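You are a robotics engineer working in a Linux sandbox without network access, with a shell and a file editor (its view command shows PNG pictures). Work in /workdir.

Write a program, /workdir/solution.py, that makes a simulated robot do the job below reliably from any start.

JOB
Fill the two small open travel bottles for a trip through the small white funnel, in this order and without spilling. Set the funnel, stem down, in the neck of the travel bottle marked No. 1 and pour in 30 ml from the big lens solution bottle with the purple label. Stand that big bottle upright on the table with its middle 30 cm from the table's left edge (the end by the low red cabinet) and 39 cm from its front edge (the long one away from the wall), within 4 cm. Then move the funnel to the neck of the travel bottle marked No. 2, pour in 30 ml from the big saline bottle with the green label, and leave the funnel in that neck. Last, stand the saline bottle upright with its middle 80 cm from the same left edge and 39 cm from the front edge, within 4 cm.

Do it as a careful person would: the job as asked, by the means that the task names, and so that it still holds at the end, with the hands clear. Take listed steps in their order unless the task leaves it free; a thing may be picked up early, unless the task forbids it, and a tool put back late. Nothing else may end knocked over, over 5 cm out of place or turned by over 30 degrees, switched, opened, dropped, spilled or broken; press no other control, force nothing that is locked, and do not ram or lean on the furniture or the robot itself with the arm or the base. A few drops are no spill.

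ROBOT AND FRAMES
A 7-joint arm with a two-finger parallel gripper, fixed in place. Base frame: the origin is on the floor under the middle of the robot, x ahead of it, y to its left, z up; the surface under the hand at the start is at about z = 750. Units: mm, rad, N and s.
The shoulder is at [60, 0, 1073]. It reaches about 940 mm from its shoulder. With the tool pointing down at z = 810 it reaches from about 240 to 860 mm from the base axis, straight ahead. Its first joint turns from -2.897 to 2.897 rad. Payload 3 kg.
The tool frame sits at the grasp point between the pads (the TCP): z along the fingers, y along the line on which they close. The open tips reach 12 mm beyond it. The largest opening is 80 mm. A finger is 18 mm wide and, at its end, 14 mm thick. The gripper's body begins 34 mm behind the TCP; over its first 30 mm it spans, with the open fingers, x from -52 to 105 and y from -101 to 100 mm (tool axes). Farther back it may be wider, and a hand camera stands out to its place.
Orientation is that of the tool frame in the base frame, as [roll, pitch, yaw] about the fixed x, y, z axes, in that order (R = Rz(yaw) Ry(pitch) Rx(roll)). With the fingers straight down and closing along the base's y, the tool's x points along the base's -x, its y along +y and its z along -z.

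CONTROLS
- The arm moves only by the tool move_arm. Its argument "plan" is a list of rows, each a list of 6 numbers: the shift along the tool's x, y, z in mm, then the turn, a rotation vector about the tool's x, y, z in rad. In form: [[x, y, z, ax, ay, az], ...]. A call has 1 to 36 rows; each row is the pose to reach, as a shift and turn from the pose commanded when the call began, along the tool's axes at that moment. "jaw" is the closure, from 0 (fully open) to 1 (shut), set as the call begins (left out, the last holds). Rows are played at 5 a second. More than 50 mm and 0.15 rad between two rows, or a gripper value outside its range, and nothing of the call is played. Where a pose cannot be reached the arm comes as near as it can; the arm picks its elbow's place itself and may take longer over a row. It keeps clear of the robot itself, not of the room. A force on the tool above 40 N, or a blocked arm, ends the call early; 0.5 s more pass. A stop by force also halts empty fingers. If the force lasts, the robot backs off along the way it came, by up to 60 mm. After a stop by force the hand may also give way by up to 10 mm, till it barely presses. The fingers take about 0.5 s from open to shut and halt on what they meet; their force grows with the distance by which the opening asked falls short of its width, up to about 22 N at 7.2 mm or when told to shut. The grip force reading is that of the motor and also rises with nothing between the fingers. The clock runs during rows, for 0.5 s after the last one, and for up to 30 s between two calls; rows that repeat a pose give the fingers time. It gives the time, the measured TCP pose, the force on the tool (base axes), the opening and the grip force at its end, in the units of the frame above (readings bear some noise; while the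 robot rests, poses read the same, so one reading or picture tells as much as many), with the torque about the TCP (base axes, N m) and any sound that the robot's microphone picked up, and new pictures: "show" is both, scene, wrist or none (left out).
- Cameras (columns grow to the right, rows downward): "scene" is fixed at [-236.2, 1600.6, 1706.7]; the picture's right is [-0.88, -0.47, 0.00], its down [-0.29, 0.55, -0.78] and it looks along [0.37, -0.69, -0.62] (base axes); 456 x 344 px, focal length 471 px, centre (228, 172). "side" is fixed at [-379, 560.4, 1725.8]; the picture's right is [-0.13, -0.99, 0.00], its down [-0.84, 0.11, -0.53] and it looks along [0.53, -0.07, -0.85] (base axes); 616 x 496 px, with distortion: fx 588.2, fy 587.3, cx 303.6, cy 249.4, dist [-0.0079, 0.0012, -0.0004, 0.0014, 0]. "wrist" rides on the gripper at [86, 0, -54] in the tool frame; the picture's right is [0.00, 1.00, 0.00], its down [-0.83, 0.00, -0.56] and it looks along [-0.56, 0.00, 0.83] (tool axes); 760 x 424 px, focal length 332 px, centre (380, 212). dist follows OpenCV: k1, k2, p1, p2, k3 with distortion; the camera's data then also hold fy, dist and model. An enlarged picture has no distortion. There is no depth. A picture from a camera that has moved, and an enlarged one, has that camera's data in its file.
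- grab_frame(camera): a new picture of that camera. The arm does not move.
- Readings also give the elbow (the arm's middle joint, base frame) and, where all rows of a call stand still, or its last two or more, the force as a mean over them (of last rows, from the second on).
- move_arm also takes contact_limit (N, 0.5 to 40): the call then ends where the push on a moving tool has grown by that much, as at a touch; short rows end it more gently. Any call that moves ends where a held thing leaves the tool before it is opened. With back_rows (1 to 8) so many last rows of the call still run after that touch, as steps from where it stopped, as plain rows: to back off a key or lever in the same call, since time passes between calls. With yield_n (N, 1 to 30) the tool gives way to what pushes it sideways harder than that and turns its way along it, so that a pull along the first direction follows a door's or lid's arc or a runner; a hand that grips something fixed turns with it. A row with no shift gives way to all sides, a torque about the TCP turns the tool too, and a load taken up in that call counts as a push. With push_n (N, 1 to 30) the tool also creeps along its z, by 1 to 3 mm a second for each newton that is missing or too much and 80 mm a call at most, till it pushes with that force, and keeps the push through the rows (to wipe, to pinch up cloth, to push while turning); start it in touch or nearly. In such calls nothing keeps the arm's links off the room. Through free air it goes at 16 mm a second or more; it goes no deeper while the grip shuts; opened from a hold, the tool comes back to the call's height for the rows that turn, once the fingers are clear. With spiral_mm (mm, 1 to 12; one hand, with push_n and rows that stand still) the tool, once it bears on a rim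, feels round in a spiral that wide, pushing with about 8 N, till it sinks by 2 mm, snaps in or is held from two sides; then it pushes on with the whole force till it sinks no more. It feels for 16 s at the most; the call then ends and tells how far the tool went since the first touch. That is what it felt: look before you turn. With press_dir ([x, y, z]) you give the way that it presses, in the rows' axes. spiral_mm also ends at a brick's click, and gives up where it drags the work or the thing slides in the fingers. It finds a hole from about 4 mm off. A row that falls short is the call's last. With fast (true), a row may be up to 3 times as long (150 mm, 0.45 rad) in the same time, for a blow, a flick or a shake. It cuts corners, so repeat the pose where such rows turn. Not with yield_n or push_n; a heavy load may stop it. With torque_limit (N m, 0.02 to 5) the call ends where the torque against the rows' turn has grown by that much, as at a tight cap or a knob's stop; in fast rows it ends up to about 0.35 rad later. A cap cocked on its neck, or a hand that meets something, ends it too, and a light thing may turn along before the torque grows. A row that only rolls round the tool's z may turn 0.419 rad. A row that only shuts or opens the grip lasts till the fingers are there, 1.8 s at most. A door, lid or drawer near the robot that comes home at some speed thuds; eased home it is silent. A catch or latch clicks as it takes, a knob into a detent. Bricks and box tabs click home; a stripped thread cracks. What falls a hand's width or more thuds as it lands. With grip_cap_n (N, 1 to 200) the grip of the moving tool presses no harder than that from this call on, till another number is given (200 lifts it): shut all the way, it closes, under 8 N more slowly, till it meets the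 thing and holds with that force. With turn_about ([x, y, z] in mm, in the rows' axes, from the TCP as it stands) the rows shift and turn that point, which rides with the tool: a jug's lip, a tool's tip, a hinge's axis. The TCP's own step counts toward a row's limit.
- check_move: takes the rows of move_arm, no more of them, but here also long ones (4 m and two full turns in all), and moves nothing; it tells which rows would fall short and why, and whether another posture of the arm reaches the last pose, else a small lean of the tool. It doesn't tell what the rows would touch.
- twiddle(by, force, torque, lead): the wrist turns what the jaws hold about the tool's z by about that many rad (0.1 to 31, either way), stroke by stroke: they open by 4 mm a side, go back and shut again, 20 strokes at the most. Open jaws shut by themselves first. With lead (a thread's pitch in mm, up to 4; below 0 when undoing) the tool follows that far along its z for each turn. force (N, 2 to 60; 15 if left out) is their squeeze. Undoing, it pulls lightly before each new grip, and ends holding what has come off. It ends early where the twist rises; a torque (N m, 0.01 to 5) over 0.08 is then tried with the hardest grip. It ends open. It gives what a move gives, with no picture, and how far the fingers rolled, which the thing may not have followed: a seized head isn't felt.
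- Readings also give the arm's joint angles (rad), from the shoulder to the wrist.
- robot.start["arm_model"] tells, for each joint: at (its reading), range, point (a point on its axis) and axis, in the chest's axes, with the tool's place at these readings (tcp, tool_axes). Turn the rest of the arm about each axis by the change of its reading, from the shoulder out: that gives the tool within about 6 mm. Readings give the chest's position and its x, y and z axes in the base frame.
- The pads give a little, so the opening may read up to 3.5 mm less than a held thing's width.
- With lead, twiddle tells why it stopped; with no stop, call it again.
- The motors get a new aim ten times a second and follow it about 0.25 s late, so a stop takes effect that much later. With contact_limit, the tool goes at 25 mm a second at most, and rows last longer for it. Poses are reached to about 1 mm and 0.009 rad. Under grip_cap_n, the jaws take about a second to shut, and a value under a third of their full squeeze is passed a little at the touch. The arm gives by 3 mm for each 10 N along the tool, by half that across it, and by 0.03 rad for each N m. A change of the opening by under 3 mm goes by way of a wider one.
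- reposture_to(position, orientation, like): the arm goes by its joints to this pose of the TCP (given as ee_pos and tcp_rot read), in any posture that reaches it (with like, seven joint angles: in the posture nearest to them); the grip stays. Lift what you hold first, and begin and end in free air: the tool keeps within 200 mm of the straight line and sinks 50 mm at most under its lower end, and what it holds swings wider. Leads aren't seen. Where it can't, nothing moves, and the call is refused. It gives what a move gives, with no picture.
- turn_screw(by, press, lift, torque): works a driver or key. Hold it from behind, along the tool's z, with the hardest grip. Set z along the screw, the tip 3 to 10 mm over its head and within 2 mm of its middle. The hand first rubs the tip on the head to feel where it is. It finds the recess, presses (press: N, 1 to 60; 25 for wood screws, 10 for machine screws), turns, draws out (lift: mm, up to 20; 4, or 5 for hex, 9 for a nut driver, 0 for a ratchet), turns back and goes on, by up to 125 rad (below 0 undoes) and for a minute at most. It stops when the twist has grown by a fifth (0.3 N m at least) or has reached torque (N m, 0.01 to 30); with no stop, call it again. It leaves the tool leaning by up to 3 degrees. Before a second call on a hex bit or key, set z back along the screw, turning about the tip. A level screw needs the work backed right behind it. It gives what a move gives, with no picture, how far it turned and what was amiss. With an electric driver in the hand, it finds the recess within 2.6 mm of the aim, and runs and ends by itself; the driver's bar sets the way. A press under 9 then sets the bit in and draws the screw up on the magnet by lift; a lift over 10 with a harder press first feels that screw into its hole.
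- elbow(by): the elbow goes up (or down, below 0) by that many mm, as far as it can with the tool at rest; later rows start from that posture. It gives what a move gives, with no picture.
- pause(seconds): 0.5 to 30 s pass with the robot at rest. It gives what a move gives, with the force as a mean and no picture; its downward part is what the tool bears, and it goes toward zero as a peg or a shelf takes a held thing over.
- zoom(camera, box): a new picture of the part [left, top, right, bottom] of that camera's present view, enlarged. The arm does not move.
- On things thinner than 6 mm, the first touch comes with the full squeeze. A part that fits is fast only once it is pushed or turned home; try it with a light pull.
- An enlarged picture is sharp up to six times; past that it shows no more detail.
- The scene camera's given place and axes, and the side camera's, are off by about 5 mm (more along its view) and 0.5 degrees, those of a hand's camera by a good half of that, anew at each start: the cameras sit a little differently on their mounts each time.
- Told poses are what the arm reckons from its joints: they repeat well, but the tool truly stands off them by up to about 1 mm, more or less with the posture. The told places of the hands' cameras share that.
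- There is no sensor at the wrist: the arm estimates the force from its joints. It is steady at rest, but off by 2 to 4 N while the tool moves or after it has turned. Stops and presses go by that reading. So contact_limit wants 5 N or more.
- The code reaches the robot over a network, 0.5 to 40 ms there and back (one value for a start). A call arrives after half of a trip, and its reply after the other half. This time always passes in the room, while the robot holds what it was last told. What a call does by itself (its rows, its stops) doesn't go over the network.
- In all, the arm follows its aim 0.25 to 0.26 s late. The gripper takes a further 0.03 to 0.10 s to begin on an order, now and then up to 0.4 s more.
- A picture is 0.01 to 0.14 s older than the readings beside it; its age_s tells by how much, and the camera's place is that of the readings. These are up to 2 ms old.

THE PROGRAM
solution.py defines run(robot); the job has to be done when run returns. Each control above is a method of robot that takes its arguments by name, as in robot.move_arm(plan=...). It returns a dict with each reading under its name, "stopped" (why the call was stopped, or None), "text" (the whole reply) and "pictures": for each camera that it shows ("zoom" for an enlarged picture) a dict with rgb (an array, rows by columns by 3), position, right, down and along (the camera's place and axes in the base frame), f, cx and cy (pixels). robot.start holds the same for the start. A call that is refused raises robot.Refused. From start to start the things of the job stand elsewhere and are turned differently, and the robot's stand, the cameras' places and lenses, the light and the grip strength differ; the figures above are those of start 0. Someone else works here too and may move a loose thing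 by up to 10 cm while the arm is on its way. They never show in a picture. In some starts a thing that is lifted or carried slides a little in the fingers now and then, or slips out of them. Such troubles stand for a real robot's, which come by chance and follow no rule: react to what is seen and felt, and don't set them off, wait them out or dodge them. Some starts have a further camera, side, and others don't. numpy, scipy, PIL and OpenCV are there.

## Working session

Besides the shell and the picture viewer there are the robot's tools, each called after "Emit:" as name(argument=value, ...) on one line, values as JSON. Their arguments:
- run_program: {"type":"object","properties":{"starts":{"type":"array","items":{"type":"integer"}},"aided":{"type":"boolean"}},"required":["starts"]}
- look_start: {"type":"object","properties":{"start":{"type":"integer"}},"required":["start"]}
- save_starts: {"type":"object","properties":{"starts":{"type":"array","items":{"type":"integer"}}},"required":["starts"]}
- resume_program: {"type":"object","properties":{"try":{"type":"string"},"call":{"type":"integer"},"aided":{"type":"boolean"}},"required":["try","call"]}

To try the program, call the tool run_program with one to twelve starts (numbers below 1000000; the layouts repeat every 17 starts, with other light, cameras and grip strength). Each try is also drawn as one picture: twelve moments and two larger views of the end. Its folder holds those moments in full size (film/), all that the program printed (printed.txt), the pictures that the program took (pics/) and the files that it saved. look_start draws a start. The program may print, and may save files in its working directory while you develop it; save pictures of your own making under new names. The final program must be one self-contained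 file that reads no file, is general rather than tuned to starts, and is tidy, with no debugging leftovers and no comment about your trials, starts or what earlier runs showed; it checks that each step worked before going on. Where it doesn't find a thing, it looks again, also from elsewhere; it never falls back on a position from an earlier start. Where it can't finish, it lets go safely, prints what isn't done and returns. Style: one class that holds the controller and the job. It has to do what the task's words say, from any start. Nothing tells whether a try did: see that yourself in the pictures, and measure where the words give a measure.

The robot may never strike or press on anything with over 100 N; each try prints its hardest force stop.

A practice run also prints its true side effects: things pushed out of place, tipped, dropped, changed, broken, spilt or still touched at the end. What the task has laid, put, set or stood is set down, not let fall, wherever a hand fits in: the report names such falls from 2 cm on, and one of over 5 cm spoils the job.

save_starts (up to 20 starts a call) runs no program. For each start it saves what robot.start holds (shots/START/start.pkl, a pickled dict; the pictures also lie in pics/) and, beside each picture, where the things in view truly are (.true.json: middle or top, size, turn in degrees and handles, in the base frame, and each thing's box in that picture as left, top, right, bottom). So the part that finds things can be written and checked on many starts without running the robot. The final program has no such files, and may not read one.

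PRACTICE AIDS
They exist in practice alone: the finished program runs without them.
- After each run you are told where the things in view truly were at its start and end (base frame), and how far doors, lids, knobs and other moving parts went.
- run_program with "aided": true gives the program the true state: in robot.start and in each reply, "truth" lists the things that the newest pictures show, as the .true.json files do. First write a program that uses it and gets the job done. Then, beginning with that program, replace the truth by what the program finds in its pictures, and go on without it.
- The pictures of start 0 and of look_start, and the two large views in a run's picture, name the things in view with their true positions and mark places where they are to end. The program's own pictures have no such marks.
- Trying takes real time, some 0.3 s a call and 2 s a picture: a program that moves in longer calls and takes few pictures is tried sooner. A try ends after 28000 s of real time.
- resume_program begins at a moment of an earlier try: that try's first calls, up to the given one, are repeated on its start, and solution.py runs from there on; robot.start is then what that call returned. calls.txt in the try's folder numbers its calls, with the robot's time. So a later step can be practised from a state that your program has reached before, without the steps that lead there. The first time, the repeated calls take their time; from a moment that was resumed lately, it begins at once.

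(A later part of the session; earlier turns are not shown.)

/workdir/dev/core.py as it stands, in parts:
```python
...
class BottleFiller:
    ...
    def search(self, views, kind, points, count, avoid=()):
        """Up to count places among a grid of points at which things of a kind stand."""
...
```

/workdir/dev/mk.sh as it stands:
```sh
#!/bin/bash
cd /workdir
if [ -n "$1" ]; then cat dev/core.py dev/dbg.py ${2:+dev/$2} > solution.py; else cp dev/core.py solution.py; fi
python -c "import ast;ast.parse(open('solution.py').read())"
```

View /tmp/t.png

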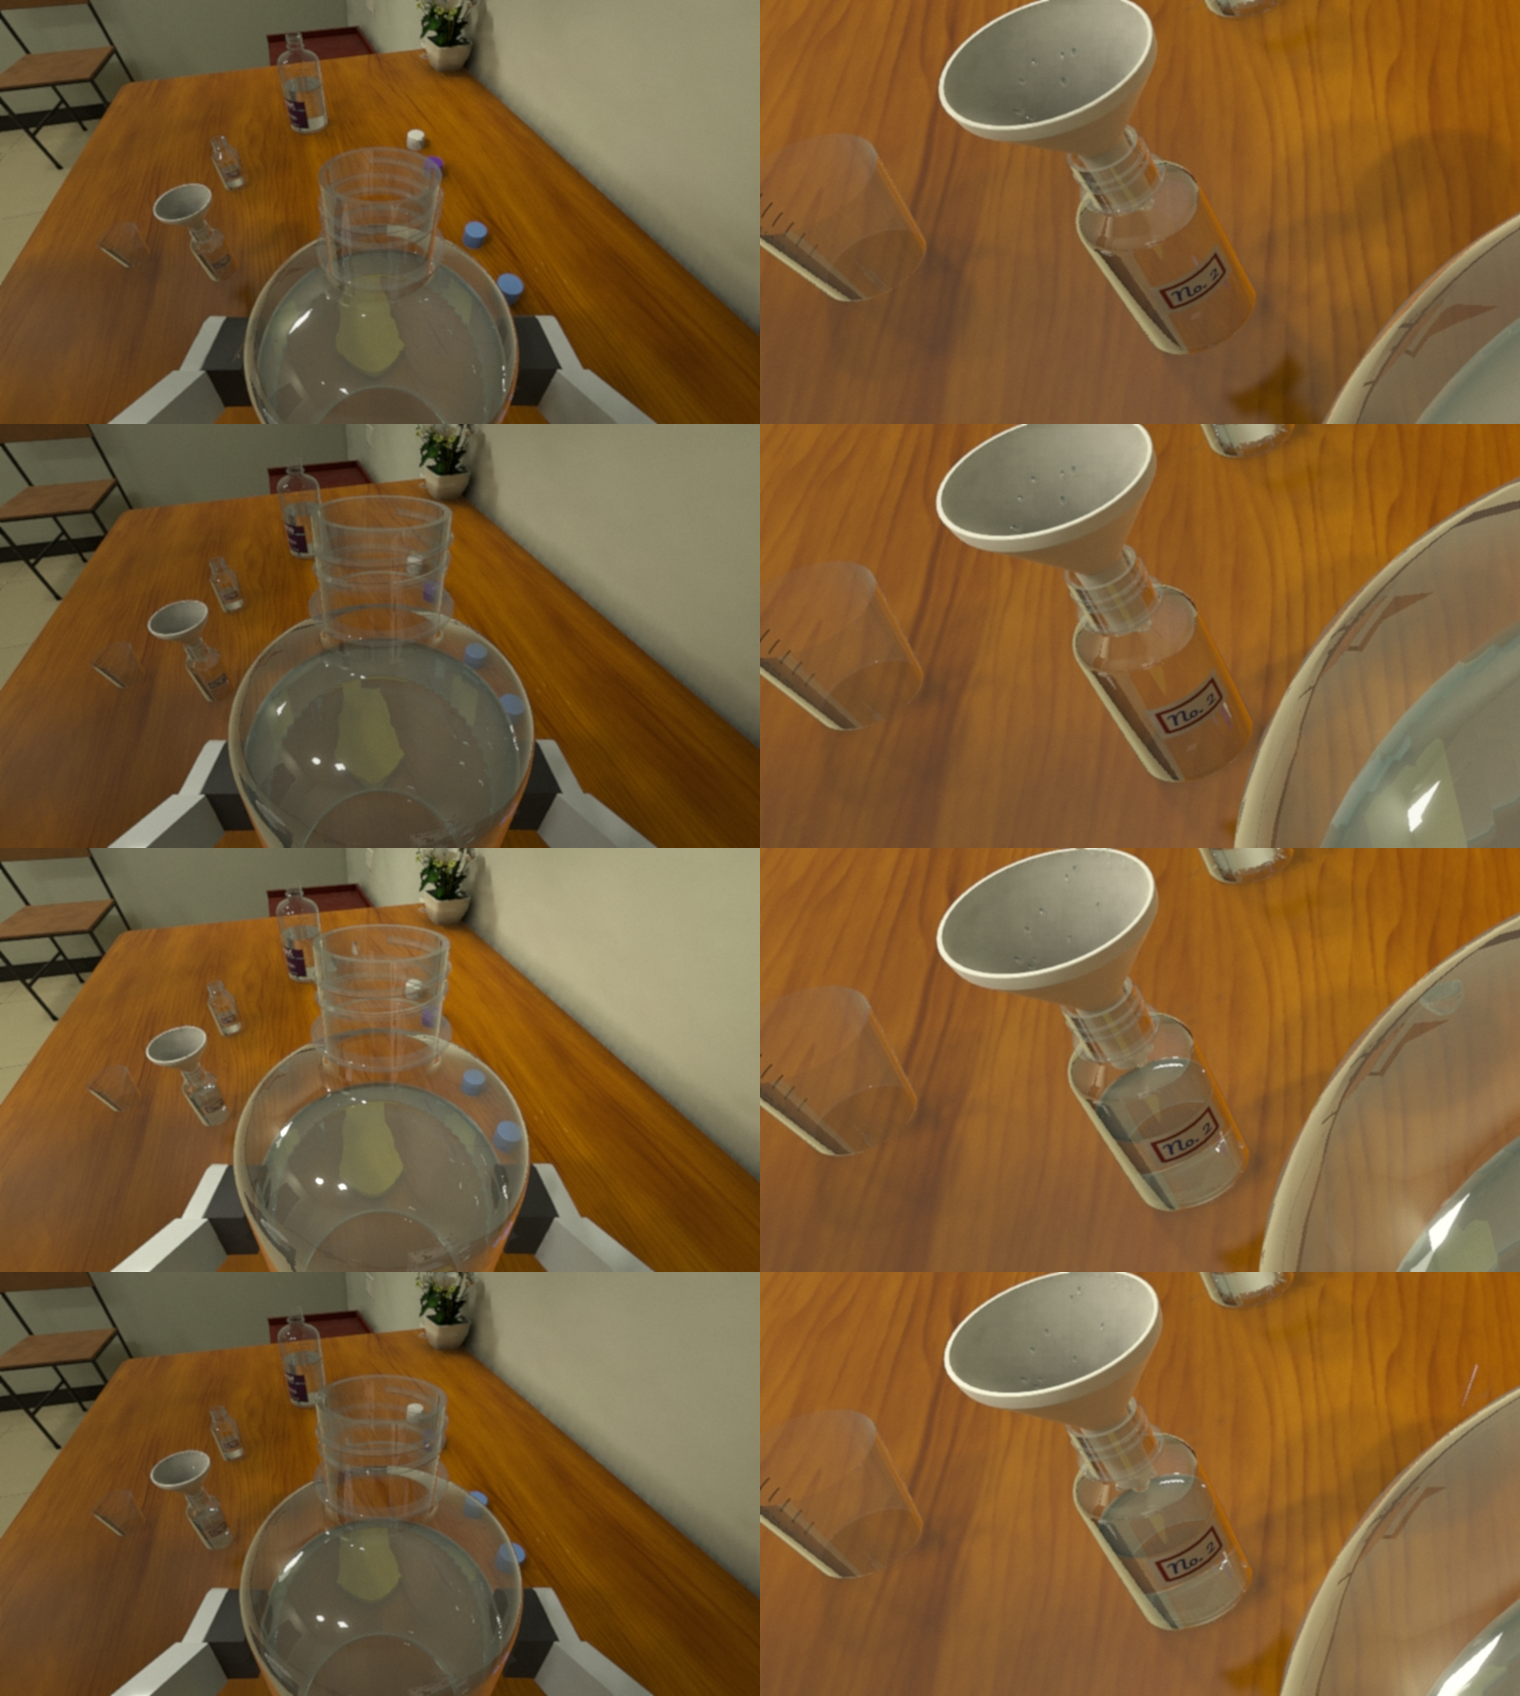

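```bash
cd /workdir; dev/py <<'E'
import re,glob,numpy as np
rows=[]
for f in sorted(glob.glob('/workdir/runs/0[23]*/log.txt')):
    L=open(f).read().splitlines(); last=None
    for i,l in enumerate(L):
        m=re.search(r'level ([-\d.]+) q ([-\d.]+) -> ([-\d.]+)',l)
        if m: last=(float(m[2]),float(m[3]))
        m=re.search(r'FILL ([-\d.]+) given ([-\d.]+)',l)
        if m and float(m[2])>10: rows.append((f.split('/')[-2],float(m[2]),*last))
import collections
by=collections.defaultdict(list)
for r in rows: by[r[0]].append(r[1:])
for k,v in by.items(): print(k,' '.join('%.1f/%.1f(%.2f)'%(g,s,q) for g,q,s in v))
E
```

```text
020_start26 11.0/10.4(0.04) 19.4/19.1(0.26) 27.1/26.6(0.39) 28.6/27.9(0.36) 29.2/28.2(0.31) 15.8/16.4(0.24) 26.4/26.6(0.49) 30.6/30.4(0.50)
020_start27 16.3/16.3(0.23) 23.2/22.6(0.38) 30.4/28.3(0.45) 20.5/20.5(0.51) 30.0/30.0(0.43)
020_start28 15.7/15.2(0.17) 23.1/22.4(0.41) 24.8/24.5(0.37) 25.0/24.4(0.34) 26.8/27.1(0.48) 27.0/27.1(0.48) 28.1/27.6(0.57) 28.6/27.6(0.54) 29.5/27.8(0.41) 30.5/29.6(0.31) 21.4/19.1(0.43) 30.9/32.2(0.14)
020_start29 21.3/20.5(0.36) 26.1/25.1(0.38) 26.8/26.6(0.40) 30.1/29.5(0.45) 18.4/19.7(0.45) 23.9/24.2(0.38) 29.8/29.8(0.41)
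020_start30 12.2/11.9(0.18) 23.9/23.9(0.42) 26.4/27.0(0.44) 27.4/27.5(0.49) 30.5/30.1(0.39) 20.0/20.1(0.47) 25.3/25.3(0.48) 28.1/28.1(0.47) 28.8/27.7(0.47) 32.2/30.4(0.51)
020_start31 17.6/17.8(0.43) 24.6/25.2(0.44) 28.2/28.0(0.46) 29.6/30.4(0.46) 19.4/19.9(0.37) 26.1/27.1(0.36) 26.7/27.5(0.56) 28.6/28.9(0.38)
020_start32 15.6/17.6(0.23) 23.9/22.9(0.43) 28.0/27.3(0.53) 29.6/28.0(0.56) 30.3/29.9(0.36) 15.0/14.2(0.13) 20.0/19.6(0.41) 26.1/25.7(0.49) 28.1/27.0(0.49) 29.5/28.8(0.49)
020_start33 11.3/11.9(0.17) 22.2/21.7(0.41) 27.5/27.8(0.52) 29.8/29.0(0.51) 16.1/16.2(0.18) 26.4/26.8(0.39) 27.6/27.6(0.52) 29.5/29.1(0.40)
021_start31 29.2/29.1(0.36)
022_start35 15.1/15.0(0.23) 19.8/20.0(0.38) 23.5/23.6(0.36) 30.4/30.0(0.32) 17.6/18.6(0.34) 18.9/18.7(0.27) 25.2/25.1(0.39) 29.0/28.4(0.36) 27.8/28.5(0.35) 28.7/28.1(0.50) 31.8/31.2(0.55)
022_start36 10.4/10.3(0.14) 19.3/19.9(0.36) 23.5/23.6(0.36) 25.5/25.5(0.42) 29.4/29.5(0.43) 14.1/14.7(0.23) 24.6/24.6(0.43) 26.7/26.9(0.47) 28.0/27.4(0.41) 30.0/28.7(0.44)
022_start37 22.5/23.3(0.34) 30.7/31.5(0.40) 19.0/18.6(0.36) 26.7/26.8(0.48) 34.5/35.4(0.49)
022_start38 12.2/13.0(0.16) 20.3/20.5(0.44) 25.9/26.6(0.37) 27.5/27.9(0.46) 29.0/29.6(0.43) 22.2/21.2(0.43) 28.3/27.7(0.53) 29.4/28.6(0.50) 32.0/31.2(0.54)
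022_start39 11.3/11.2(0.20) 20.4/20.4(0.38) 24.1/24.3(0.50) 31.6/31.0(0.49) 18.6/18.3(0.29) 26.2/25.9(0.58) 28.3/27.7(0.61) 30.3/29.8(0.53)
022_start40 17.1/17.5(0.30) 24.2/24.6(0.50) 27.7/27.9(0.51) 28.8/29.2(0.51) 30.8/31.2(0.54) 14.3/15.2(0.22) 25.6/27.0(0.41) 28.0/27.7(0.54) 30.8/30.7(0.46)
022_start41 15.3/14.3(0.14) 22.6/21.3(0.36) 25.4/24.3(0.42) 31.9/30.3(0.45) 26.1/25.9(0.36) 26.6/27.4(0.62) 29.1/30.0(0.48)
022_start42 13.0/13.1(0.18) 21.3/20.5(0.50) 23.4/22.5(0.39) 31.4/30.3(0.51) 15.0/15.9(0.18) 23.1/23.4(0.50) 27.2/27.4(0.51) 27.4/27.5(0.53) 31.7/31.6(0.50)
022_start43 13.6/15.7(0.15) 14.3/14.5(0.14) 26.6/27.1(0.35) 28.2/29.2(0.30) 28.8/29.7(0.34) 28.6/30.0(0.33) 32.9/33.5(0.37) 14.9/15.9(0.23) 23.8/24.2(0.43) 27.6/28.0(0.45) 29.2/29.3(0.41)
022_start44 15.0/15.2(0.25) 20.9/21.0(0.41) 22.9/22.8(0.43) 26.5/26.5(0.48) 28.9/29.1(0.49) 31.2/30.9(0.51) 16.9/17.1(0.32) 21.2/20.9(0.45) 24.4/24.6(0.41) 34.9/34.6(0.53)
023_start44 24.0/24.0(0.42)
024_start37 15.9/15.7(0.10) 23.9/23.5(0.34) 27.2/28.3(0.37) 29.3/28.8(0.34) 24.1/24.0(0.46) 26.2/26.4(0.46) 29.6/29.7(0.47)
024_start43 17.3/18.0(0.22) 22.3/23.5(0.25) 26.6/27.6(0.33) 29.2/30.0(0.32) 17.9/18.1(0.41) 24.5/24.8(0.44) 28.5/28.5(0.46) 29.1/29.3(0.47)
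024_start44 19.0/19.0(0.39) 24.1/24.1(0.45) 28.3/28.1(0.53) 29.0/28.6(0.51) 29.2/28.8(0.51) 29.8/29.7(0.55) 20.9/20.3(0.53) 23.9/23.7(0.42) 27.4/27.3(0.63) 31.3/30.6(0.55)
024_start45 13.4/14.3(0.07) 22.7/22.6(0.30) 28.9/28.0(0.46) 30.5/30.2(0.39) 18.6/17.5(0.30) 26.5/25.1(0.31) 28.4/27.3(0.56) 29.5/27.9(0.47) 30.4/29.6(0.46)
024_start46 12.5/12.6(0.11) 24.2/25.4(0.34) 28.0/28.5(0.37) 29.4/29.6(0.37) 19.9/19.9(0.46) 26.5/26.6(0.35) 27.4/27.0(0.50) 29.9/29.2(0.42)
024_start47 17.1/18.0(0.13) 23.6/24.6(0.24) 27.0/27.8(0.39) 27.6/28.1(0.26) 30.3/31.1(0.30) 14.8/15.0(0.27) 25.4/24.1(0.42) 28.3/27.1(0.43) 30.2/28.9(0.45)
024_start48 11.4/11.9(0.26) 22.1/22.3(0.45) 27.3/27.6(0.64) 30.8/30.9(0.49) 18.7/19.9(0.30) 24.7/24.5(0.45) 28.0/27.4(0.65) 28.8/27.7(0.56) 29.6/28.5(0.47) 31.8/30.9(0.53)
024_start49 15.2/17.3(0.27) 22.0/21.9(0.44) 28.8/27.5(0.63) 29.4/27.8(0.57) 29.4/27.8(0.58) 30.1/28.0(0.48) 30.5/28.1(0.46) 17.9/17.4(0.26) 23.5/23.1(0.47) 28.5/27.4(0.46) 29.6/28.1(0.44) 30.6/29.1(0.44)
024_start50 16.1/16.1(0.26) 21.3/21.4(0.50) 25.0/25.1(0.46) 27.7/27.7(0.61) 31.0/31.0(0.56) 18.3/18.3(0.33) 24.4/24.4(0.47) 27.9/27.6(0.51) 29.5/29.0(0.48)
024_start51 13.6/14.4(0.07) 22.8/22.7(0.27) 28.4/28.5(0.37) 29.8/29.3(0.35) 18.2/17.8(0.30) 25.8/24.7(0.45) 26.9/27.0(0.54) 31.0/29.9(0.53)
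025_start52 18.4/20.4(0.32) 17.8/20.0(0.39) 22.2/23.7(0.42) 24.9/27.1(0.55) 27.7/28.8(0.46) 29.0/30.5(0.54) 24.2/24.0(0.52) 24.7/24.3(0.41) 26.7/26.6(0.45) 27.8/27.3(0.55) 28.3/27.6(0.53) 29.4/28.8(0.47) 31.4/30.8(0.55)
025_start53 19.1/18.4(0.44) 19.5/18.8(0.35) 22.4/21.9(0.41) 25.2/25.1(0.48) 27.4/27.3(0.53) 28.6/28.1(0.52) 29.5/28.7(0.51) 29.8/29.8(0.50) 17.1/15.1(0.09) 17.1/16.5(0.10) 25.4/24.6(0.40) 28.8/27.9(0.41) 30.6/30.0(0.44)
025_start55 18.2/18.2(0.20) 27.2/26.9(0.49) 28.0/27.3(0.44) 29.2/29.3(0.44) 15.7/15.5(0.45) 15.5/15.8(0.23) 26.7/25.5(0.46) 28.5/27.4(0.53) 29.7/28.2(0.49) 30.9/29.4(0.50)
035_start58 15.8/16.0(0.20) 22.2/22.7(0.47) 28.8/29.0(0.48) 29.5/29.6(0.40) 17.9/17.6(0.42) 25.1/24.3(0.41) 28.1/27.4(0.60) 29.0/27.7(0.50) 29.9/29.3(0.44)
035_start59 12.2/13.1(0.17) 14.5/13.6(0.17) 28.3/27.1(0.41) 30.0/28.0(0.51) 30.5/29.2(0.44) 17.9/18.0(0.33) 25.5/26.0(0.41) 29.1/29.2(0.53)
035_start60 16.8/17.6(0.20) 15.4/17.2(0.22) 21.5/23.8(0.33) 27.8/28.7(0.35) 28.8/29.9(0.34) 29.6/30.6(0.40) 14.7/16.0(0.20) 15.4/16.0(0.15) 24.4/25.1(0.46) 29.3/29.5(0.47)
035_start62 17.1/17.7(0.27) 16.9/17.8(0.36) 23.1/23.8(0.41) 25.9/27.6(0.57) 28.8/30.2(0.41)
035_start63 10.6/11.2(0.23) 19.2/20.7(0.53) 24.4/24.9(0.51) 28.6/29.6(0.57) 16.7/16.7(0.27) 24.6/24.4(0.38) 27.7/27.1(0.58) 29.6/29.6(0.47)
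039_start61 36.8/34.3(0.07) 21.2/20.6(0.48) 23.7/23.8(0.41) 28.3/27.6(0.56) 29.3/29.7(0.43)
```

```bash
cd /workdir
cp dev/core.py dev/core_v7.py; cat dev/rep.sh; dev/mk.sh d; python3 -c "import ast;ast.parse(open('solution.py').read())"
```

```text
#!/bin/bash
# short report of a run's logs
cd /workdir/runs; for d in $(ls -d $1_start* | sort -t t -k3 -n); do
echo "== $d $(tail -1 $d/log.txt) enter $(grep ENTER $d/log.txt | awk '{printf substr($4,1,1)}') fills $(grep FILL $d/log.txt | awk '{printf $4" "}') slides $(grep ' held ' $d/log.txt | sed 's/.* d \([0-9.]*\) .*/\1/' | awk '$1>3{printf $1" "}')"
grep -B0 -E "^[A-Za-z.]*(Error|Refused)" $d/log.txt | cut -c1-140 | uniq -c; done
```

Emit:
run_program(starts=[103,104,105,106,107,108,109,110,111,112,113,114], aided=true)

```text
start 103: the program ran to its end; ended at 557 s after 281 calls; force stops 0; side effects: none; picture: runs/040_start103/film.png
truly, at the start (base frame, mm): small funnel middle [184.0, 467.0, 782.0], turned -45.0 degrees; travel bottle middle [281.0, 612.0, 790.0], turned -79.0 degrees; lens solution bottle middle [104.0, 765.0, 828.0], turned 132.0 degrees; table top [343.0, 739.0, 750.0], turned -45.0 degrees; travel bottle middle [418.0, 497.0, 790.0], turned 115.0 degrees; saline bottle middle [490.0, 336.0, 828.0], turned -127.0 degrees; dosing cup middle [184.0, 467.0, 771.0], turned -45.0 degrees
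truly, at the end (base frame, mm): small funnel middle [418.0, 497.0, 833.0], turned -65.0 degrees; travel bottle middle [281.0, 612.0, 790.0], turned -78.0 degrees; lens solution bottle middle [179.0, 818.0, 828.0], turned 139.0 degrees; table top [343.0, 739.0, 750.0], turned -45.0 degrees; travel bottle middle [418.0, 497.0, 790.0], turned 115.0 degrees; saline bottle middle [533.0, 464.0, 828.0], turned -137.0 degrees; dosing cup middle [184.0, 467.0, 771.0], turned -45.0 degrees; travel bottle cap middle [586.0, 742.0, 761.0], turned -45.0 degrees
truly, parts that move: saline bottle flip lid turns from 0 (shut) to 150 (open) degrees: -0 at the start, -0 to -0 on the way, -0 at the end; lens solution bottle flip lid turns from 0 (shut) to 150 (open) degrees: -0 at the start, -0 to -0 on the way, -0 at the end
filled [30.6 29.1]

start 104: the program ran to its end; ended at 517 s after 263 calls; force stops 0; side effects: none; picture: runs/040_start104/film.png
truly, at the start (base frame, mm): small funnel middle [219.0, 431.0, 782.0], turned -45.0 degrees; travel bottle middle [328.0, 508.0, 790.0], turned 5.0 degrees; lens solution bottle middle [213.0, 644.0, 828.0], turned 38.0 degrees; table top [378.0, 704.0, 750.0], turned -45.0 degrees; travel bottle middle [419.0, 443.0, 790.0], turned 155.0 degrees; saline bottle middle [492.0, 284.0, 828.0], turned 83.0 degrees; dosing cup middle [219.0, 431.0, 771.0], turned -45.0 degrees
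truly, at the end (base frame, mm): small funnel middle [419.0, 443.0, 837.0], turned -10.0 degrees; travel bottle middle [328.0, 508.0, 790.0], turned 5.0 degrees; lens solution bottle middle [219.0, 781.0, 828.0], turned 62.0 degrees; table top [378.0, 704.0, 750.0], turned -45.0 degrees; travel bottle middle [419.0, 443.0, 790.0], turned 155.0 degrees; saline bottle middle [571.0, 428.0, 828.0], turned 41.0 degrees; dosing cup middle [219.0, 431.0, 771.0], turned -45.0 degrees; travel bottle cap middle [613.0, 698.0, 761.0], turned -45.0 degrees; travel bottle cap middle [670.0, 641.0, 761.0], turned -45.0 degrees; lens solution bottle flip lid middle [514.0, 797.0, 771.0], turned to -0.0 degrees (shut 0.0, open 150.0)
truly, parts that move: saline bottle flip lid turns from 0 (shut) to 150 (open) degrees: -0 at the start, -0 to -0 on the way, -0 at the end; lens solution bottle flip lid turns from 0 (shut) to 150 (open) degrees: -0 at the start, -0 to -0 on the way, -0 at the end
filled [29.3 29.4]

start 105: the program ran to its end; ended at 625 s after 319 calls; force stops 0; side effects: none; picture: runs/040_start105/film.png
truly, at the start (base frame, mm): small funnel middle [184.0, 467.0, 782.0], turned -45.0 degrees; travel bottle middle [186.0, 630.0, 790.0], turned 19.0 degrees; lens solution bottle middle [88.0, 682.0, 828.0], turned -45.0 degrees; table top [343.0, 739.0, 750.0], turned -45.0 degrees; travel bottle middle [283.0, 528.0, 790.0], turned 169.0 degrees; saline bottle middle [395.0, 332.0, 828.0], turned 54.0 degrees; dosing cup middle [184.0, 467.0, 771.0], turned -45.0 degrees
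truly, at the end (base frame, mm): small funnel middle [283.0, 528.0, 837.0], turned 121.0 degrees; travel bottle middle [186.0, 630.0, 790.0], turned 18.0 degrees; lens solution bottle middle [181.0, 816.0, 828.0], turned -53.0 degrees; table top [343.0, 739.0, 750.0], turned -45.0 degrees; travel bottle middle [283.0, 527.0, 790.0], turned 169.0 degrees; saline bottle middle [535.0, 463.0, 828.0], turned 18.0 degrees; dosing cup middle [184.0, 467.0, 771.0], turned -45.0 degrees; travel bottle cap middle [533.0, 689.0, 761.0], turned -45.0 degrees; travel bottle cap middle [590.0, 632.0, 761.0], turned -45.0 degrees; lens solution bottle flip lid middle [434.0, 788.0, 771.0], turned to -0.0 degrees (shut 0.0, open 150.0); lens solution bottle cap middle [434.0, 788.0, 759.0], turned -45.0 degrees; saline bottle flip lid middle [378.0, 844.0, 771.0], turned to -0.0 degrees (shut 0.0, open 150.0); saline bottle cap middle [378.0, 844.0, 759.0], turned -45.0 degrees
truly, parts that move: lens solution bottle flip lid turns from 0 (shut) to 150 (open) degrees: -0 at the start, -0 to -0 on the way, -0 at the end; saline bottle flip lid turns from 0 (shut) to 150 (open) degrees: -0 at the start, -0 to -0 on the way, -0 at the end
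Setback: the lens solution bottle has slid too far in the fingers
filled [32.2 29.4]

start 106: the program ran to its end; ended at 538 s after 268 calls; force stops 0; side effects: none; picture: runs/040_start106/film.png
truly, at the start (base frame, mm): small funnel middle [410.0, 200.0, 782.0], turned -90.0 degrees; travel bottle middle [550.0, 224.0, 790.0], turned -90.0 degrees; lens solution bottle middle [533.0, 489.0, 828.0], turned 121.0 degrees; table top [715.0, 280.0, 750.0], turned -90.0 degrees; travel bottle middle [547.0, 167.0, 790.0], turned -165.0 degrees; saline bottle middle [475.0, 59.0, 828.0], turned -17.0 degrees; dosing cup middle [410.0, 200.0, 771.0], turned -90.0 degrees
truly, at the end (base frame, mm): small funnel middle [547.0, 167.0, 833.0], turned -135.0 degrees; travel bottle middle [550.0, 224.0, 790.0], turned -90.0 degrees; lens solution bottle middle [654.0, 456.0, 828.0], turned 127.0 degrees; table top [715.0, 280.0, 750.0], turned -90.0 degrees; travel bottle middle [547.0, 167.0, 790.0], turned -165.0 degrees; saline bottle middle [655.0, -46.0, 828.0], turned -77.0 degrees; dosing cup middle [410.0, 200.0, 771.0], turned -90.0 degrees; travel bottle cap middle [850.0, 84.0, 761.0], turned -90.0 degrees; lens solution bottle flip lid middle [850.0, 224.0, 771.0], turned to -0.0 degrees (shut 0.0, open 150.0); lens solution bottle cap middle [850.0, 224.0, 759.0], turned -90.0 degrees; travel bottle cap middle [850.0, 4.0, 761.0], turned -90.0 degrees; saline bottle flip lid middle [850.0, 304.0, 771.0], turned to -0.0 degrees (shut 0.0, open 150.0)
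truly, parts that move: lens solution bottle flip lid turns from 0 (shut) to 150 (open) degrees: -0 at the start, -0 to -0 on the way, -0 at the end; saline bottle flip lid turns from 0 (shut) to 150 (open) degrees: -0 at the start, -0 to -0 on the way, -0 at the end
filled [30.  29.5]

start 107: the program ran to its end; ended at 582 s after 296 calls; force stops 0; side effects: none; picture: runs/040_start107/film.png
truly, at the start (base frame, mm): small funnel middle [410.0, 100.0, 782.0], turned -90.0 degrees; travel bottle middle [562.0, 87.0, 790.0], turned 84.0 degrees; lens solution bottle middle [563.0, 342.0, 828.0], turned 113.0 degrees; table top [715.0, 180.0, 750.0], turned -90.0 degrees; travel bottle middle [570.0, 12.0, 790.0], turned -59.0 degrees; saline bottle middle [542.0, -150.0, 828.0], turned -64.0 degrees; dosing cup middle [410.0, 100.0, 771.0], turned -90.0 degrees
truly, at the end (base frame, mm): small funnel middle [570.0, 12.0, 833.0], turned 121.0 degrees; travel bottle middle [562.0, 87.0, 790.0], turned 85.0 degrees; lens solution bottle middle [655.0, 355.0, 828.0], turned 115.0 degrees; table top [715.0, 180.0, 750.0], turned -90.0 degrees; travel bottle middle [570.0, 12.0, 790.0], turned -59.0 degrees; saline bottle middle [654.0, -146.0, 828.0], turned -82.0 degrees; dosing cup middle [410.0, 100.0, 771.0], turned -90.0 degrees; travel bottle cap middle [874.0, 10.0, 761.0], turned -90.0 degrees; travel bottle cap middle [874.0, -70.0, 761.0], turned -90.0 degrees; lens solution bottle flip lid middle [874.0, 150.0, 771.0], turned to -0.0 degrees (shut 0.0, open 150.0); lens solution bottle cap middle [874.0, 150.0, 759.0], turned -90.0 degrees
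truly, parts that move: lens solution bottle flip lid turns from 0 (shut) to 150 (open) degrees: -0 at the start, -0 to -0 on the way, -0 at the end; saline bottle flip lid turns from 0 (shut) to 150 (open) degrees: -0 at the start, -0 to -0 on the way, -0 at the end
filled [29.6 30.9]

start 108: the program ran to its end; ended at 595 s after 312 calls; force stops 0; side effects: none; picture: runs/040_start108/film.png
truly, at the start (base frame, mm): small funnel middle [219.0, 431.0, 782.0], turned -45.0 degrees; travel bottle middle [354.0, 480.0, 790.0], turned 123.0 degrees; lens solution bottle middle [177.0, 639.0, 828.0], turned -126.0 degrees; table top [378.0, 704.0, 750.0], turned -45.0 degrees; travel bottle middle [467.0, 363.0, 790.0], turned 30.0 degrees; saline bottle middle [588.0, 197.0, 828.0], turned 64.0 degrees; dosing cup middle [219.0, 431.0, 771.0], turned -45.0 degrees
truly, at the end (base frame, mm): small funnel middle [467.0, 363.0, 836.0], turned -125.0 degrees; travel bottle middle [354.0, 480.0, 790.0], turned 123.0 degrees; lens solution bottle middle [215.0, 783.0, 828.0], turned -105.0 degrees; table top [378.0, 704.0, 750.0], turned -45.0 degrees; travel bottle middle [467.0, 364.0, 790.0], turned 30.0 degrees; saline bottle middle [568.0, 431.0, 828.0], turned 80.0 degrees; dosing cup middle [219.0, 431.0, 771.0], turned -45.0 degrees; travel bottle cap middle [578.0, 663.0, 761.0], turned -45.0 degrees; travel bottle cap middle [634.0, 606.0, 761.0], turned -45.0 degrees; lens solution bottle flip lid middle [478.0, 762.0, 771.0], turned to -0.0 degrees (shut 0.0, open 150.0); lens solution bottle cap middle [479.0, 762.0, 759.0], turned -45.0 degrees; saline bottle flip lid middle [422.0, 818.0, 771.0], turned to -0.0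 degrees (shut 0.0, open 150.0)
truly, parts that move: saline bottle flip lid turns from 0 (shut) to 150 (open) degrees: -0 at the start, -0 to -0 on the way, -0 at the end; lens solution bottle flip lid turns from 0 (shut) to 150 (open) degrees: -0 at the start, -0 to -0 on the way, -0 at the end
Setback: the travel bottle No. 1 is not where it was
filled [30.4 31. ]

start 109: the program ran to its end; ended at 572 s after 283 calls; force stops 0; side effects: none; picture: runs/040_start109/film.png
truly, at the start (base frame, mm): small funnel middle [184.0, 467.0, 782.0], turned -45.0 degrees; travel bottle middle [336.0, 523.0, 790.0], turned -3.0 degrees; lens solution bottle middle [214.0, 602.0, 828.0], turned 114.0 degrees; table top [343.0, 739.0, 750.0], turned -45.0 degrees; travel bottle middle [413.0, 431.0, 790.0], turned 90.0 degrees; saline bottle middle [448.0, 312.0, 828.0], turned 155.0 degrees
truly, at the end (base frame, mm): small funnel middle [413.0, 431.0, 833.0], turned -90.0 degrees; travel bottle middle [336.0, 523.0, 790.0], turned -3.0 degrees; lens solution bottle middle [180.0, 818.0, 828.0], turned 164.0 degrees; table top [343.0, 739.0, 750.0], turned -45.0 degrees; travel bottle middle [413.0, 431.0, 790.0], turned 90.0 degrees; saline bottle middle [533.0, 466.0, 828.0], turned 115.0 degrees; dosing cup middle [184.0, 467.0, 771.0], turned -45.0 degrees; lens solution bottle flip lid middle [490.0, 782.0, 771.0], turned to -0.0 degrees (shut 0.0, open 150.0); travel bottle cap middle [590.0, 683.0, 761.0], turned -45.0 degrees; lens solution bottle cap middle [491.0, 782.0, 759.0], turned -45.0 degrees; travel bottle cap middle [646.0, 626.0, 761.0], turned -45.0 degrees; saline bottle flip lid middle [434.0, 838.0, 771.0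], turned to -0.0 degrees (shut 0.0, open 150.0); saline bottle cap middle [434.0, 839.0, 759.0], turned -45.0 degrees
truly, parts that move: saline bottle flip lid turns from 0 (shut) to 150 (open) degrees: -0 at the start, -0 to -0 on the way, -0 at the end; lens solution bottle flip lid turns from 0 (shut) to 150 (open) degrees: -0 at the start, -0 to -0 on the way, -0 at the end; kitchen scale tare button slides from 0 (shut) to 2 (open) mm: -0 at the start, -0 to -0 on the way, -0 at the end
filled [29.6 29.2]

start 110: the program ran to its end; ended at 507 s after 254 calls; force stops 0; side effects: none; picture: runs/040_start110/film.png
truly, at the start (base frame, mm): small funnel middle [219.0, 431.0, 782.0], turned -45.0 degrees; travel bottle middle [345.0, 557.0, 790.0], turned -58.0 degrees; lens solution bottle middle [221.0, 640.0, 828.0], turned -67.0 degrees; table top [378.0, 704.0, 750.0], turned -45.0 degrees; travel bottle middle [420.0, 458.0, 790.0], turned -50.0 degrees; saline bottle middle [455.0, 358.0, 828.0], turned -168.0 degrees
truly, at the end (base frame, mm): small funnel middle [420.0, 459.0, 833.0], turned -111.0 degrees; travel bottle middle [345.0, 557.0, 790.0], turned -58.0 degrees; lens solution bottle middle [214.0, 784.0, 828.0], turned -33.0 degrees; table top [378.0, 704.0, 750.0], turned -45.0 degrees; travel bottle middle [420.0, 459.0, 790.0], turned -51.0 degrees; saline bottle middle [566.0, 432.0, 828.0], turned 151.0 degrees; dosing cup middle [219.0, 431.0, 771.0], turned -45.0 degrees; travel bottle cap middle [620.0, 705.0, 761.0], turned -45.0 degrees
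truly, parts that move: saline bottle flip lid turns from 0 (shut) to 150 (open) degrees: -0 at the start, -0 to -0 on the way, -0 at the end; lens solution bottle flip lid turns from 0 (shut) to 150 (open) degrees: -0 at the start, -0 to -0 on the way, -0 at the end
filled [32.1 29.2]

start 111: the program ran to its end; ended at 512 s after 261 calls; force stops 0; side effects: none; picture: runs/040_start111/film.png
truly, at the start (base frame, mm): small funnel middle [254.0, 467.0, 782.0], turned -45.0 degrees; travel bottle middle [279.0, 694.0, 790.0], turned 34.0 degrees; lens solution bottle middle [189.0, 762.0, 828.0], turned 114.0 degrees; table top [413.0, 739.0, 750.0], turned -45.0 degrees; travel bottle middle [416.0, 567.0, 790.0], turned -142.0 degrees; saline bottle middle [491.0, 427.0, 828.0], turned -139.0 degrees
truly, at the end (base frame, mm): small funnel middle [416.0, 567.0, 833.0], turned 158.0 degrees; travel bottle middle [279.0, 693.0, 790.0], turned 34.0 degrees; lens solution bottle middle [232.0, 819.0, 828.0], turned 118.0 degrees; table top [413.0, 739.0, 750.0], turned -45.0 degrees; travel bottle middle [416.0, 567.0, 790.0], turned -142.0 degrees; saline bottle middle [601.0, 466.0, 828.0], turned -150.0 degrees; dosing cup middle [254.0, 467.0, 771.0], turned -45.0 degrees; travel bottle cap middle [656.0, 741.0, 761.0], turned -45.0 degrees
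truly, parts that move: saline bottle flip lid turns from 0 (shut) to 150 (open) degrees: -0 at the start, -0 to -0 on the way, -0 at the end; lens solution bottle flip lid turns from 0 (shut) to 150 (open) degrees: -0 at the start, -0 to -0 on the way, -0 at the end
filled [29.5 29.2]

start 112: the program ran to its end; ended at 583 s after 288 calls; force stops 0; side effects: none; picture: runs/040_start112/film.png
truly, at the start (base frame, mm): small funnel middle [184.0, 467.0, 782.0], turned -45.0 degrees; travel bottle middle [189.0, 627.0, 790.0], turned 59.0 degrees; lens solution bottle middle [93.0, 687.0, 828.0], turned -45.0 degrees; table top [343.0, 739.0, 750.0], turned -45.0 degrees; travel bottle middle [295.0, 507.0, 790.0], turned 78.0 degrees; saline bottle middle [336.0, 405.0, 828.0], turned 99.0 degrees; microfibre cloth middle [697.0, 284.0, 753.0], its own corners [[576.0, 279.0, 753.0], [698.0, 166.0, 753.0], [812.0, 287.0, 753.0], [690.0, 400.0, 753.0]], 100% lying open
truly, at the end (base frame, mm): small funnel middle [295.0, 507.0, 833.0], turned -42.0 degrees; travel bottle middle [189.0, 627.0, 790.0], turned 59.0 degrees; lens solution bottle middle [176.0, 820.0, 828.0], turned -18.0 degrees; table top [343.0, 739.0, 750.0], turned -45.0 degrees; travel bottle middle [295.0, 507.0, 790.0], turned 78.0 degrees; saline bottle middle [530.0, 468.0, 828.0], turned 59.0 degrees; dosing cup middle [184.0, 467.0, 771.0], turned -45.0 degrees; travel bottle cap middle [539.0, 695.0, 761.0], turned -45.0 degrees; travel bottle cap middle [595.0, 638.0, 761.0], turned -45.0 degrees; lens solution bottle flip lid middle [439.0, 794.0, 771.0], turned to -0.0 degrees (shut 0.0, open 150.0); lens solution bottle cap middle [440.0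, 794.0, 759.0], turned -45.0 degrees; saline bottle flip lid middle [383.0, 850.0, 771.0], turned to -0.0 degrees (shut 0.0, open 150.0); saline bottle cap middle [383.0, 850.0, 759.0], turned -45.0 degrees
truly, parts that move: saline bottle flip lid turns from 0 (shut) to 150 (open) degrees: -0 at the start, -0 to -0 on the way, -0 at the end; lens solution bottle flip lid turns from 0 (shut) to 150 (open) degrees: -0 at the start, -0 to -0 on the way, -0 at the end
filled [29.3 29.9]

start 113: the program ran to its end; ended at 556 s after 275 calls; force stops 0; side effects: none; picture: runs/040_start113/film.png
truly, at the start (base frame, mm): small funnel middle [184.0, 467.0, 782.0], turned -45.0 degrees; travel bottle middle [190.0, 687.0, 790.0], turned -95.0 degrees; lens solution bottle middle [84.0, 800.0, 828.0], turned 139.0 degrees; table top [343.0, 739.0, 750.0], turned -45.0 degrees; travel bottle middle [237.0, 610.0, 790.0], turned 97.0 degrees; saline bottle middle [419.0, 388.0, 828.0], turned -161.0 degrees
truly, at the end (base frame, mm): small funnel middle [237.0, 610.0, 833.0], turned 67.0 degrees; travel bottle middle [190.0, 687.0, 790.0], turned -96.0 degrees; lens solution bottle middle [163.0, 818.0, 828.0], turned 123.0 degrees; table top [343.0, 739.0, 750.0], turned -45.0 degrees; travel bottle middle [237.0, 610.0, 790.0], turned 97.0 degrees; saline bottle middle [532.0, 466.0, 828.0], turned 158.0 degrees; dosing cup middle [184.0, 467.0, 771.0], turned -45.0 degrees; travel bottle cap middle [584.0, 740.0, 761.0], turned -45.0 degrees
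truly, parts that move: saline bottle flip lid turns from 0 (shut) to 150 (open) degrees: -0 at the start, -0 to -0 on the way, -0 at the end; lens solution bottle flip lid turns from 0 (shut) to 150 (open) degrees: -0 at the start, -0 to -0 on the way, -0 at the end
filled [29.8 29.6]

start 114: the program ran to its end; ended at 617 s after 318 calls; force stops 0; side effects: none; picture: runs/040_start114/film.png
truly, at the start (base frame, mm): small funnel middle [410.0, 100.0, 782.0], turned -90.0 degrees; travel bottle middle [532.0, 101.0, 790.0], turned 18.0 degrees; lens solution bottle middle [522.0, 276.0, 828.0], turned 37.0 degrees; table top [715.0, 180.0, 750.0], turned -90.0 degrees; travel bottle middle [529.0, 15.0, 790.0], turned 61.0 degrees; saline bottle middle [466.0, -149.0, 828.0], turned -51.0 degrees; dosing cup middle [410.0, 100.0, 771.0], turned -90.0 degrees
truly, at the end (base frame, mm): small funnel middle [529.0, 15.0, 833.0], turned -149.0 degrees; travel bottle middle [532.0, 101.0, 790.0], turned 18.0 degrees; lens solution bottle middle [656.0, 356.0, 828.0], turned 59.0 degrees; table top [715.0, 180.0, 750.0], turned -90.0 degrees; travel bottle middle [529.0, 15.0, 790.0], turned 61.0 degrees; saline bottle middle [656.0, -144.0, 828.0], turned -88.0 degrees; dosing cup middle [410.0, 100.0, 771.0], turned -90.0 degrees; travel bottle cap middle [824.0, 10.0, 761.0], turned -90.0 degrees; lens solution bottle flip lid middle [824.0, 150.0, 771.0], turned to -0.0 degrees (shut 0.0, open 150.0); travel bottle cap middle [824.0, -70.0, 761.0], turned -90.0 degrees; lens solution bottle cap middle [824.0, 150.0, 759.0], turned -90.0 degrees; saline bottle flip lid middle [824.0, 230.0, 771.0], turned to -0.0 degrees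 (shut 0.0, open 150.0); saline bottle cap middle [824.0, 230.0, 759.0], turned -90.0 degrees
truly, parts that move: lens solution bottle flip lid turns from 0 (shut) to 150 (open) degrees: -0 at the start, -0 to -0 on the way, -0 at the end; saline bottle flip lid turns from 0 (shut) to 150 (open) degrees: -0 at the start, -0 to -0 on the way, -0 at the end
Setback: the travel bottle No. 1 is not where it was
filled [29.8 29.6]
```

```bash
cd /workdir; dev/rep.sh 040; ls runs | tail -3; grep -B12 -A3 SETBACK runs/040_start108/log.txt | cut -c1-190 | head -40;  grep -B12 -A3 SETBACK runs/040_start114/log.txt | cut -c1-190 | head -40
```

```text
== 040_start103 [281 557s] end cpu 26 enter TT fills 0.0 15.3 21.9 25.5 27.9 28.3 30.6 0.0 20.8 25.5 29.1  slides 
== 040_start104 [263 516s] end cpu 25 enter TT fills 0.0 19.1 23.6 27.5 28.5 29.3 0.0 19.3 27.7 29.4  slides 3.3 
== 040_start105 [319 625s] end cpu 32 enter TT fills 0.0 14.2 19.7 20.8 26.0 28.6 28.1 32.2 0.0 19.5 27.0 29.4  slides 3.6 3.6 8.3 3.5 10.5 3.3 7.1 
      1 RuntimeError: the lens solution bottle has slid too far in the fingers
== 040_start106 [268 538s] end cpu 23 enter TT fills 0.0 15.3 24.4 27.2 29.0 30.0 0.0 26.4 27.2 28.2 29.5  slides 9.0 3.7 11.9 
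== 040_start107 [296 582s] end cpu 27 enter TT fills 0.0 19.9 25.6 28.5 29.0 29.6 0.0 18.4 23.5 28.2 29.0 30.9  slides 
== 040_start108 [312 595s] end cpu 29 enter TTT fills 0.0 14.5 24.4 28.4 30.4 0.0 14.4 26.9 28.7 31.0  slides 5.5 13.7 3.2 9.5 
      1 RuntimeError: the travel bottle No. 1 is not where it was
== 040_start109 [283 572s] end cpu 27 enter TT fills 0.0 19.9 24.2 25.6 27.0 28.0 28.5 29.6 0.0 17.5 24.6 29.2  slides 6.6 
== 040_start110 [254 507s] end cpu 25 enter TT fills 0.0 11.8 19.4 23.0 27.6 32.1 0.0 13.8 25.1 29.2  slides 
== 040_start111 [261 512s] end cpu 26 enter TT fills 0.0 13.1 23.9 28.4 29.5 0.0 19.1 23.4 27.3 29.2  slides 
== 040_start112 [288 583s] end cpu 26 enter TT fills 0.0 17.5 21.4 25.0 27.8 29.3 0.0 15.9 23.2 26.9 27.9 29.9  slides 3.2 5.6 
== 040_start113 [275 556s] end cpu 27 enter TT fills 0.0 12.1 24.3 28.9 29.8 0.0 17.7 24.9 26.8 28.7 29.6  slides 
== 040_start114 [318 617s] end cpu 29 enter TTT fills 0.0 17.8 22.3 24.2 29.0 29.8 0.0 20.6 26.1 29.0 29.6  slides 
      1 RuntimeError: the travel bottle No. 1 is not where it was
040_start112
040_start113
040_start114
[41 71s] best carry the funnel 48 feasible 28 min 1.83
[45 77s] fit small 1 q 0.43 moved [-0.3  0.2  0. ] tilt 0.0 | err [0.2 0.2 0.3] 0
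[48 78s] held funnel q 73 73 73 73 73 73 grip [-0.7  0.6 52.6] swing 0.4 d 0.2 tilt 0.1 | err [ 0.1  0.2 -0.1] 0
[51 81s] held funnel q 73 73 73 73 73 73 grip [-0.7  0.6 52.6] swing 0.4 d 0.0 tilt 0.1 | err [ 0.2 -0.  -0.1] 0
[53 83s] held funnel q 73 73 73 73 73 73 grip [-0.7  0.6 52.6] swing 0.4 d 0.0 tilt 0.4 | err [-0.5  0.5  0.1] 0
[53 83s] fit mouth 2 q 0.73 moved [-0.3 -0.1 -0.6] tilt 0.0 | err [-0.1  0.1 -0.3] 0
[55 85s] held funnel q 71 71 71 71 71 71 grip [-0.7  0.6 52.6] swing 0.4 d 0.0 tilt 0.2 | err [0.3 0.9 0.3] 0
[57 87s] held funnel q 69 69 69 69 69 70 grip [-1.   0.6 52.7] swing 0.6 d 0.4 tilt 0.3 | err [-0.2 -0.1  0.3] 0
[59 90s] held funnel q 69 69 66 69 69 40 grip [-0.7  0.6 52.6] swing 0.4 d 0.0 tilt 0.2 | err [ 0.2  0.  -0.4] 0
[62 95s] ENTER True [  1.1  -0.5 -15.9]
[63 95s] held funnel q 68 68 68 68 68 68 grip [-0.7  0.5 52.6] swing 0.4 d 0.1 tilt 0.1 | err [0.4 0.5 0.3] 0
[64 95s] fit small 1 q 0.34 moved [-7.1 -6.1  0. ] tilt 0.0 | err [-6.9 -5.9  0.3] 0
[64 95s] SETBACK Traceback (most recent call last):
  File "solution.py", line 1326, in serve
    self.put_funnel(small)
    ~~~~~~~~~~~~~~~^^^^^^^
[41 71s] held funnel q 84 83 83 83 83 83 grip [ 0.4  0.4 52.1] swing 0.1 d 0.2 tilt 0.1 | err [-0.1  0.3 -1.2] 0
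[44 74s] held funnel q 83 83 83 83 83 83 grip [ 0.5  0.5 52. ] swing 0.0 d 0.2 tilt 0.7 | err [ 0.2  0.6 -0.4] 1
[46 76s] held funnel q 84 84 83 83 84 84 grip [ 0.5  0.5 52. ] swing 0.0 d 0.0 tilt 0.2 | err [-0.1 -0.2 -1.1] 0
[46 76s] fit mouth 2 q 0.75 moved [ 0.3  0.4 -0.3] tilt 0.0 | err [ 0.1  0.2 -0.7] 0
[48 78s] held funnel q 83 83 83 83 83 83 grip [ 0.5  0.5 52. ] swing 0.0 d 0.0 tilt 0.2 | err [ 0.4  0.2 -0.7] 0
[50 80s] held funnel q 80 79 79 79 79 80 grip [ 0.2  0.4 52.2] swing 0.2 d 0.3 tilt 0.2 | err [ 0.6  0.  -1. ] 0
[52 83s] held funnel q 80 80 80 80 80 80 grip [ 0.5  0.5 52. ] swing 0.0 d 0.0 tilt 0.3 | err [-0.3  0.5 -1.3] 0
[54 85s] held funnel q 79 79 79 79 79 80 grip [ 0.5  0.5 52. ] swing 0.0 d 0.0 tilt 0.3 | err [-0.4 -0.2 -0.9] 0
[56 88s] held funnel q 80 80 80 79 80 80 grip [ 0.3  0.4 52.1] swing 0.1 d 0.2 tilt 0.2 | err [ 0.1 -0.4 -1.1] 0
[59 93s] ENTER True [ -1.2   1.  -15.5]
[60 93s] held funnel q 78 78 78 78 78 78 grip [ 0.3  0.4 52.2] swing 0.1 d 0.3 tilt 0.2 | err [ 0.  -0.1 -0.5] 0
[61 93s] fit small 1 q 0.29 moved [-0.1  0.6  0. ] tilt 0.0 | err [-0.3  0.4 -0.4] 0
[61 93s] SETBACK Traceback (most recent call last):
  File "solution.py", line 1326, in serve
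    self.put_funnel(small)
    ~~~~~~~~~~~~~~~^^^^^^^
```

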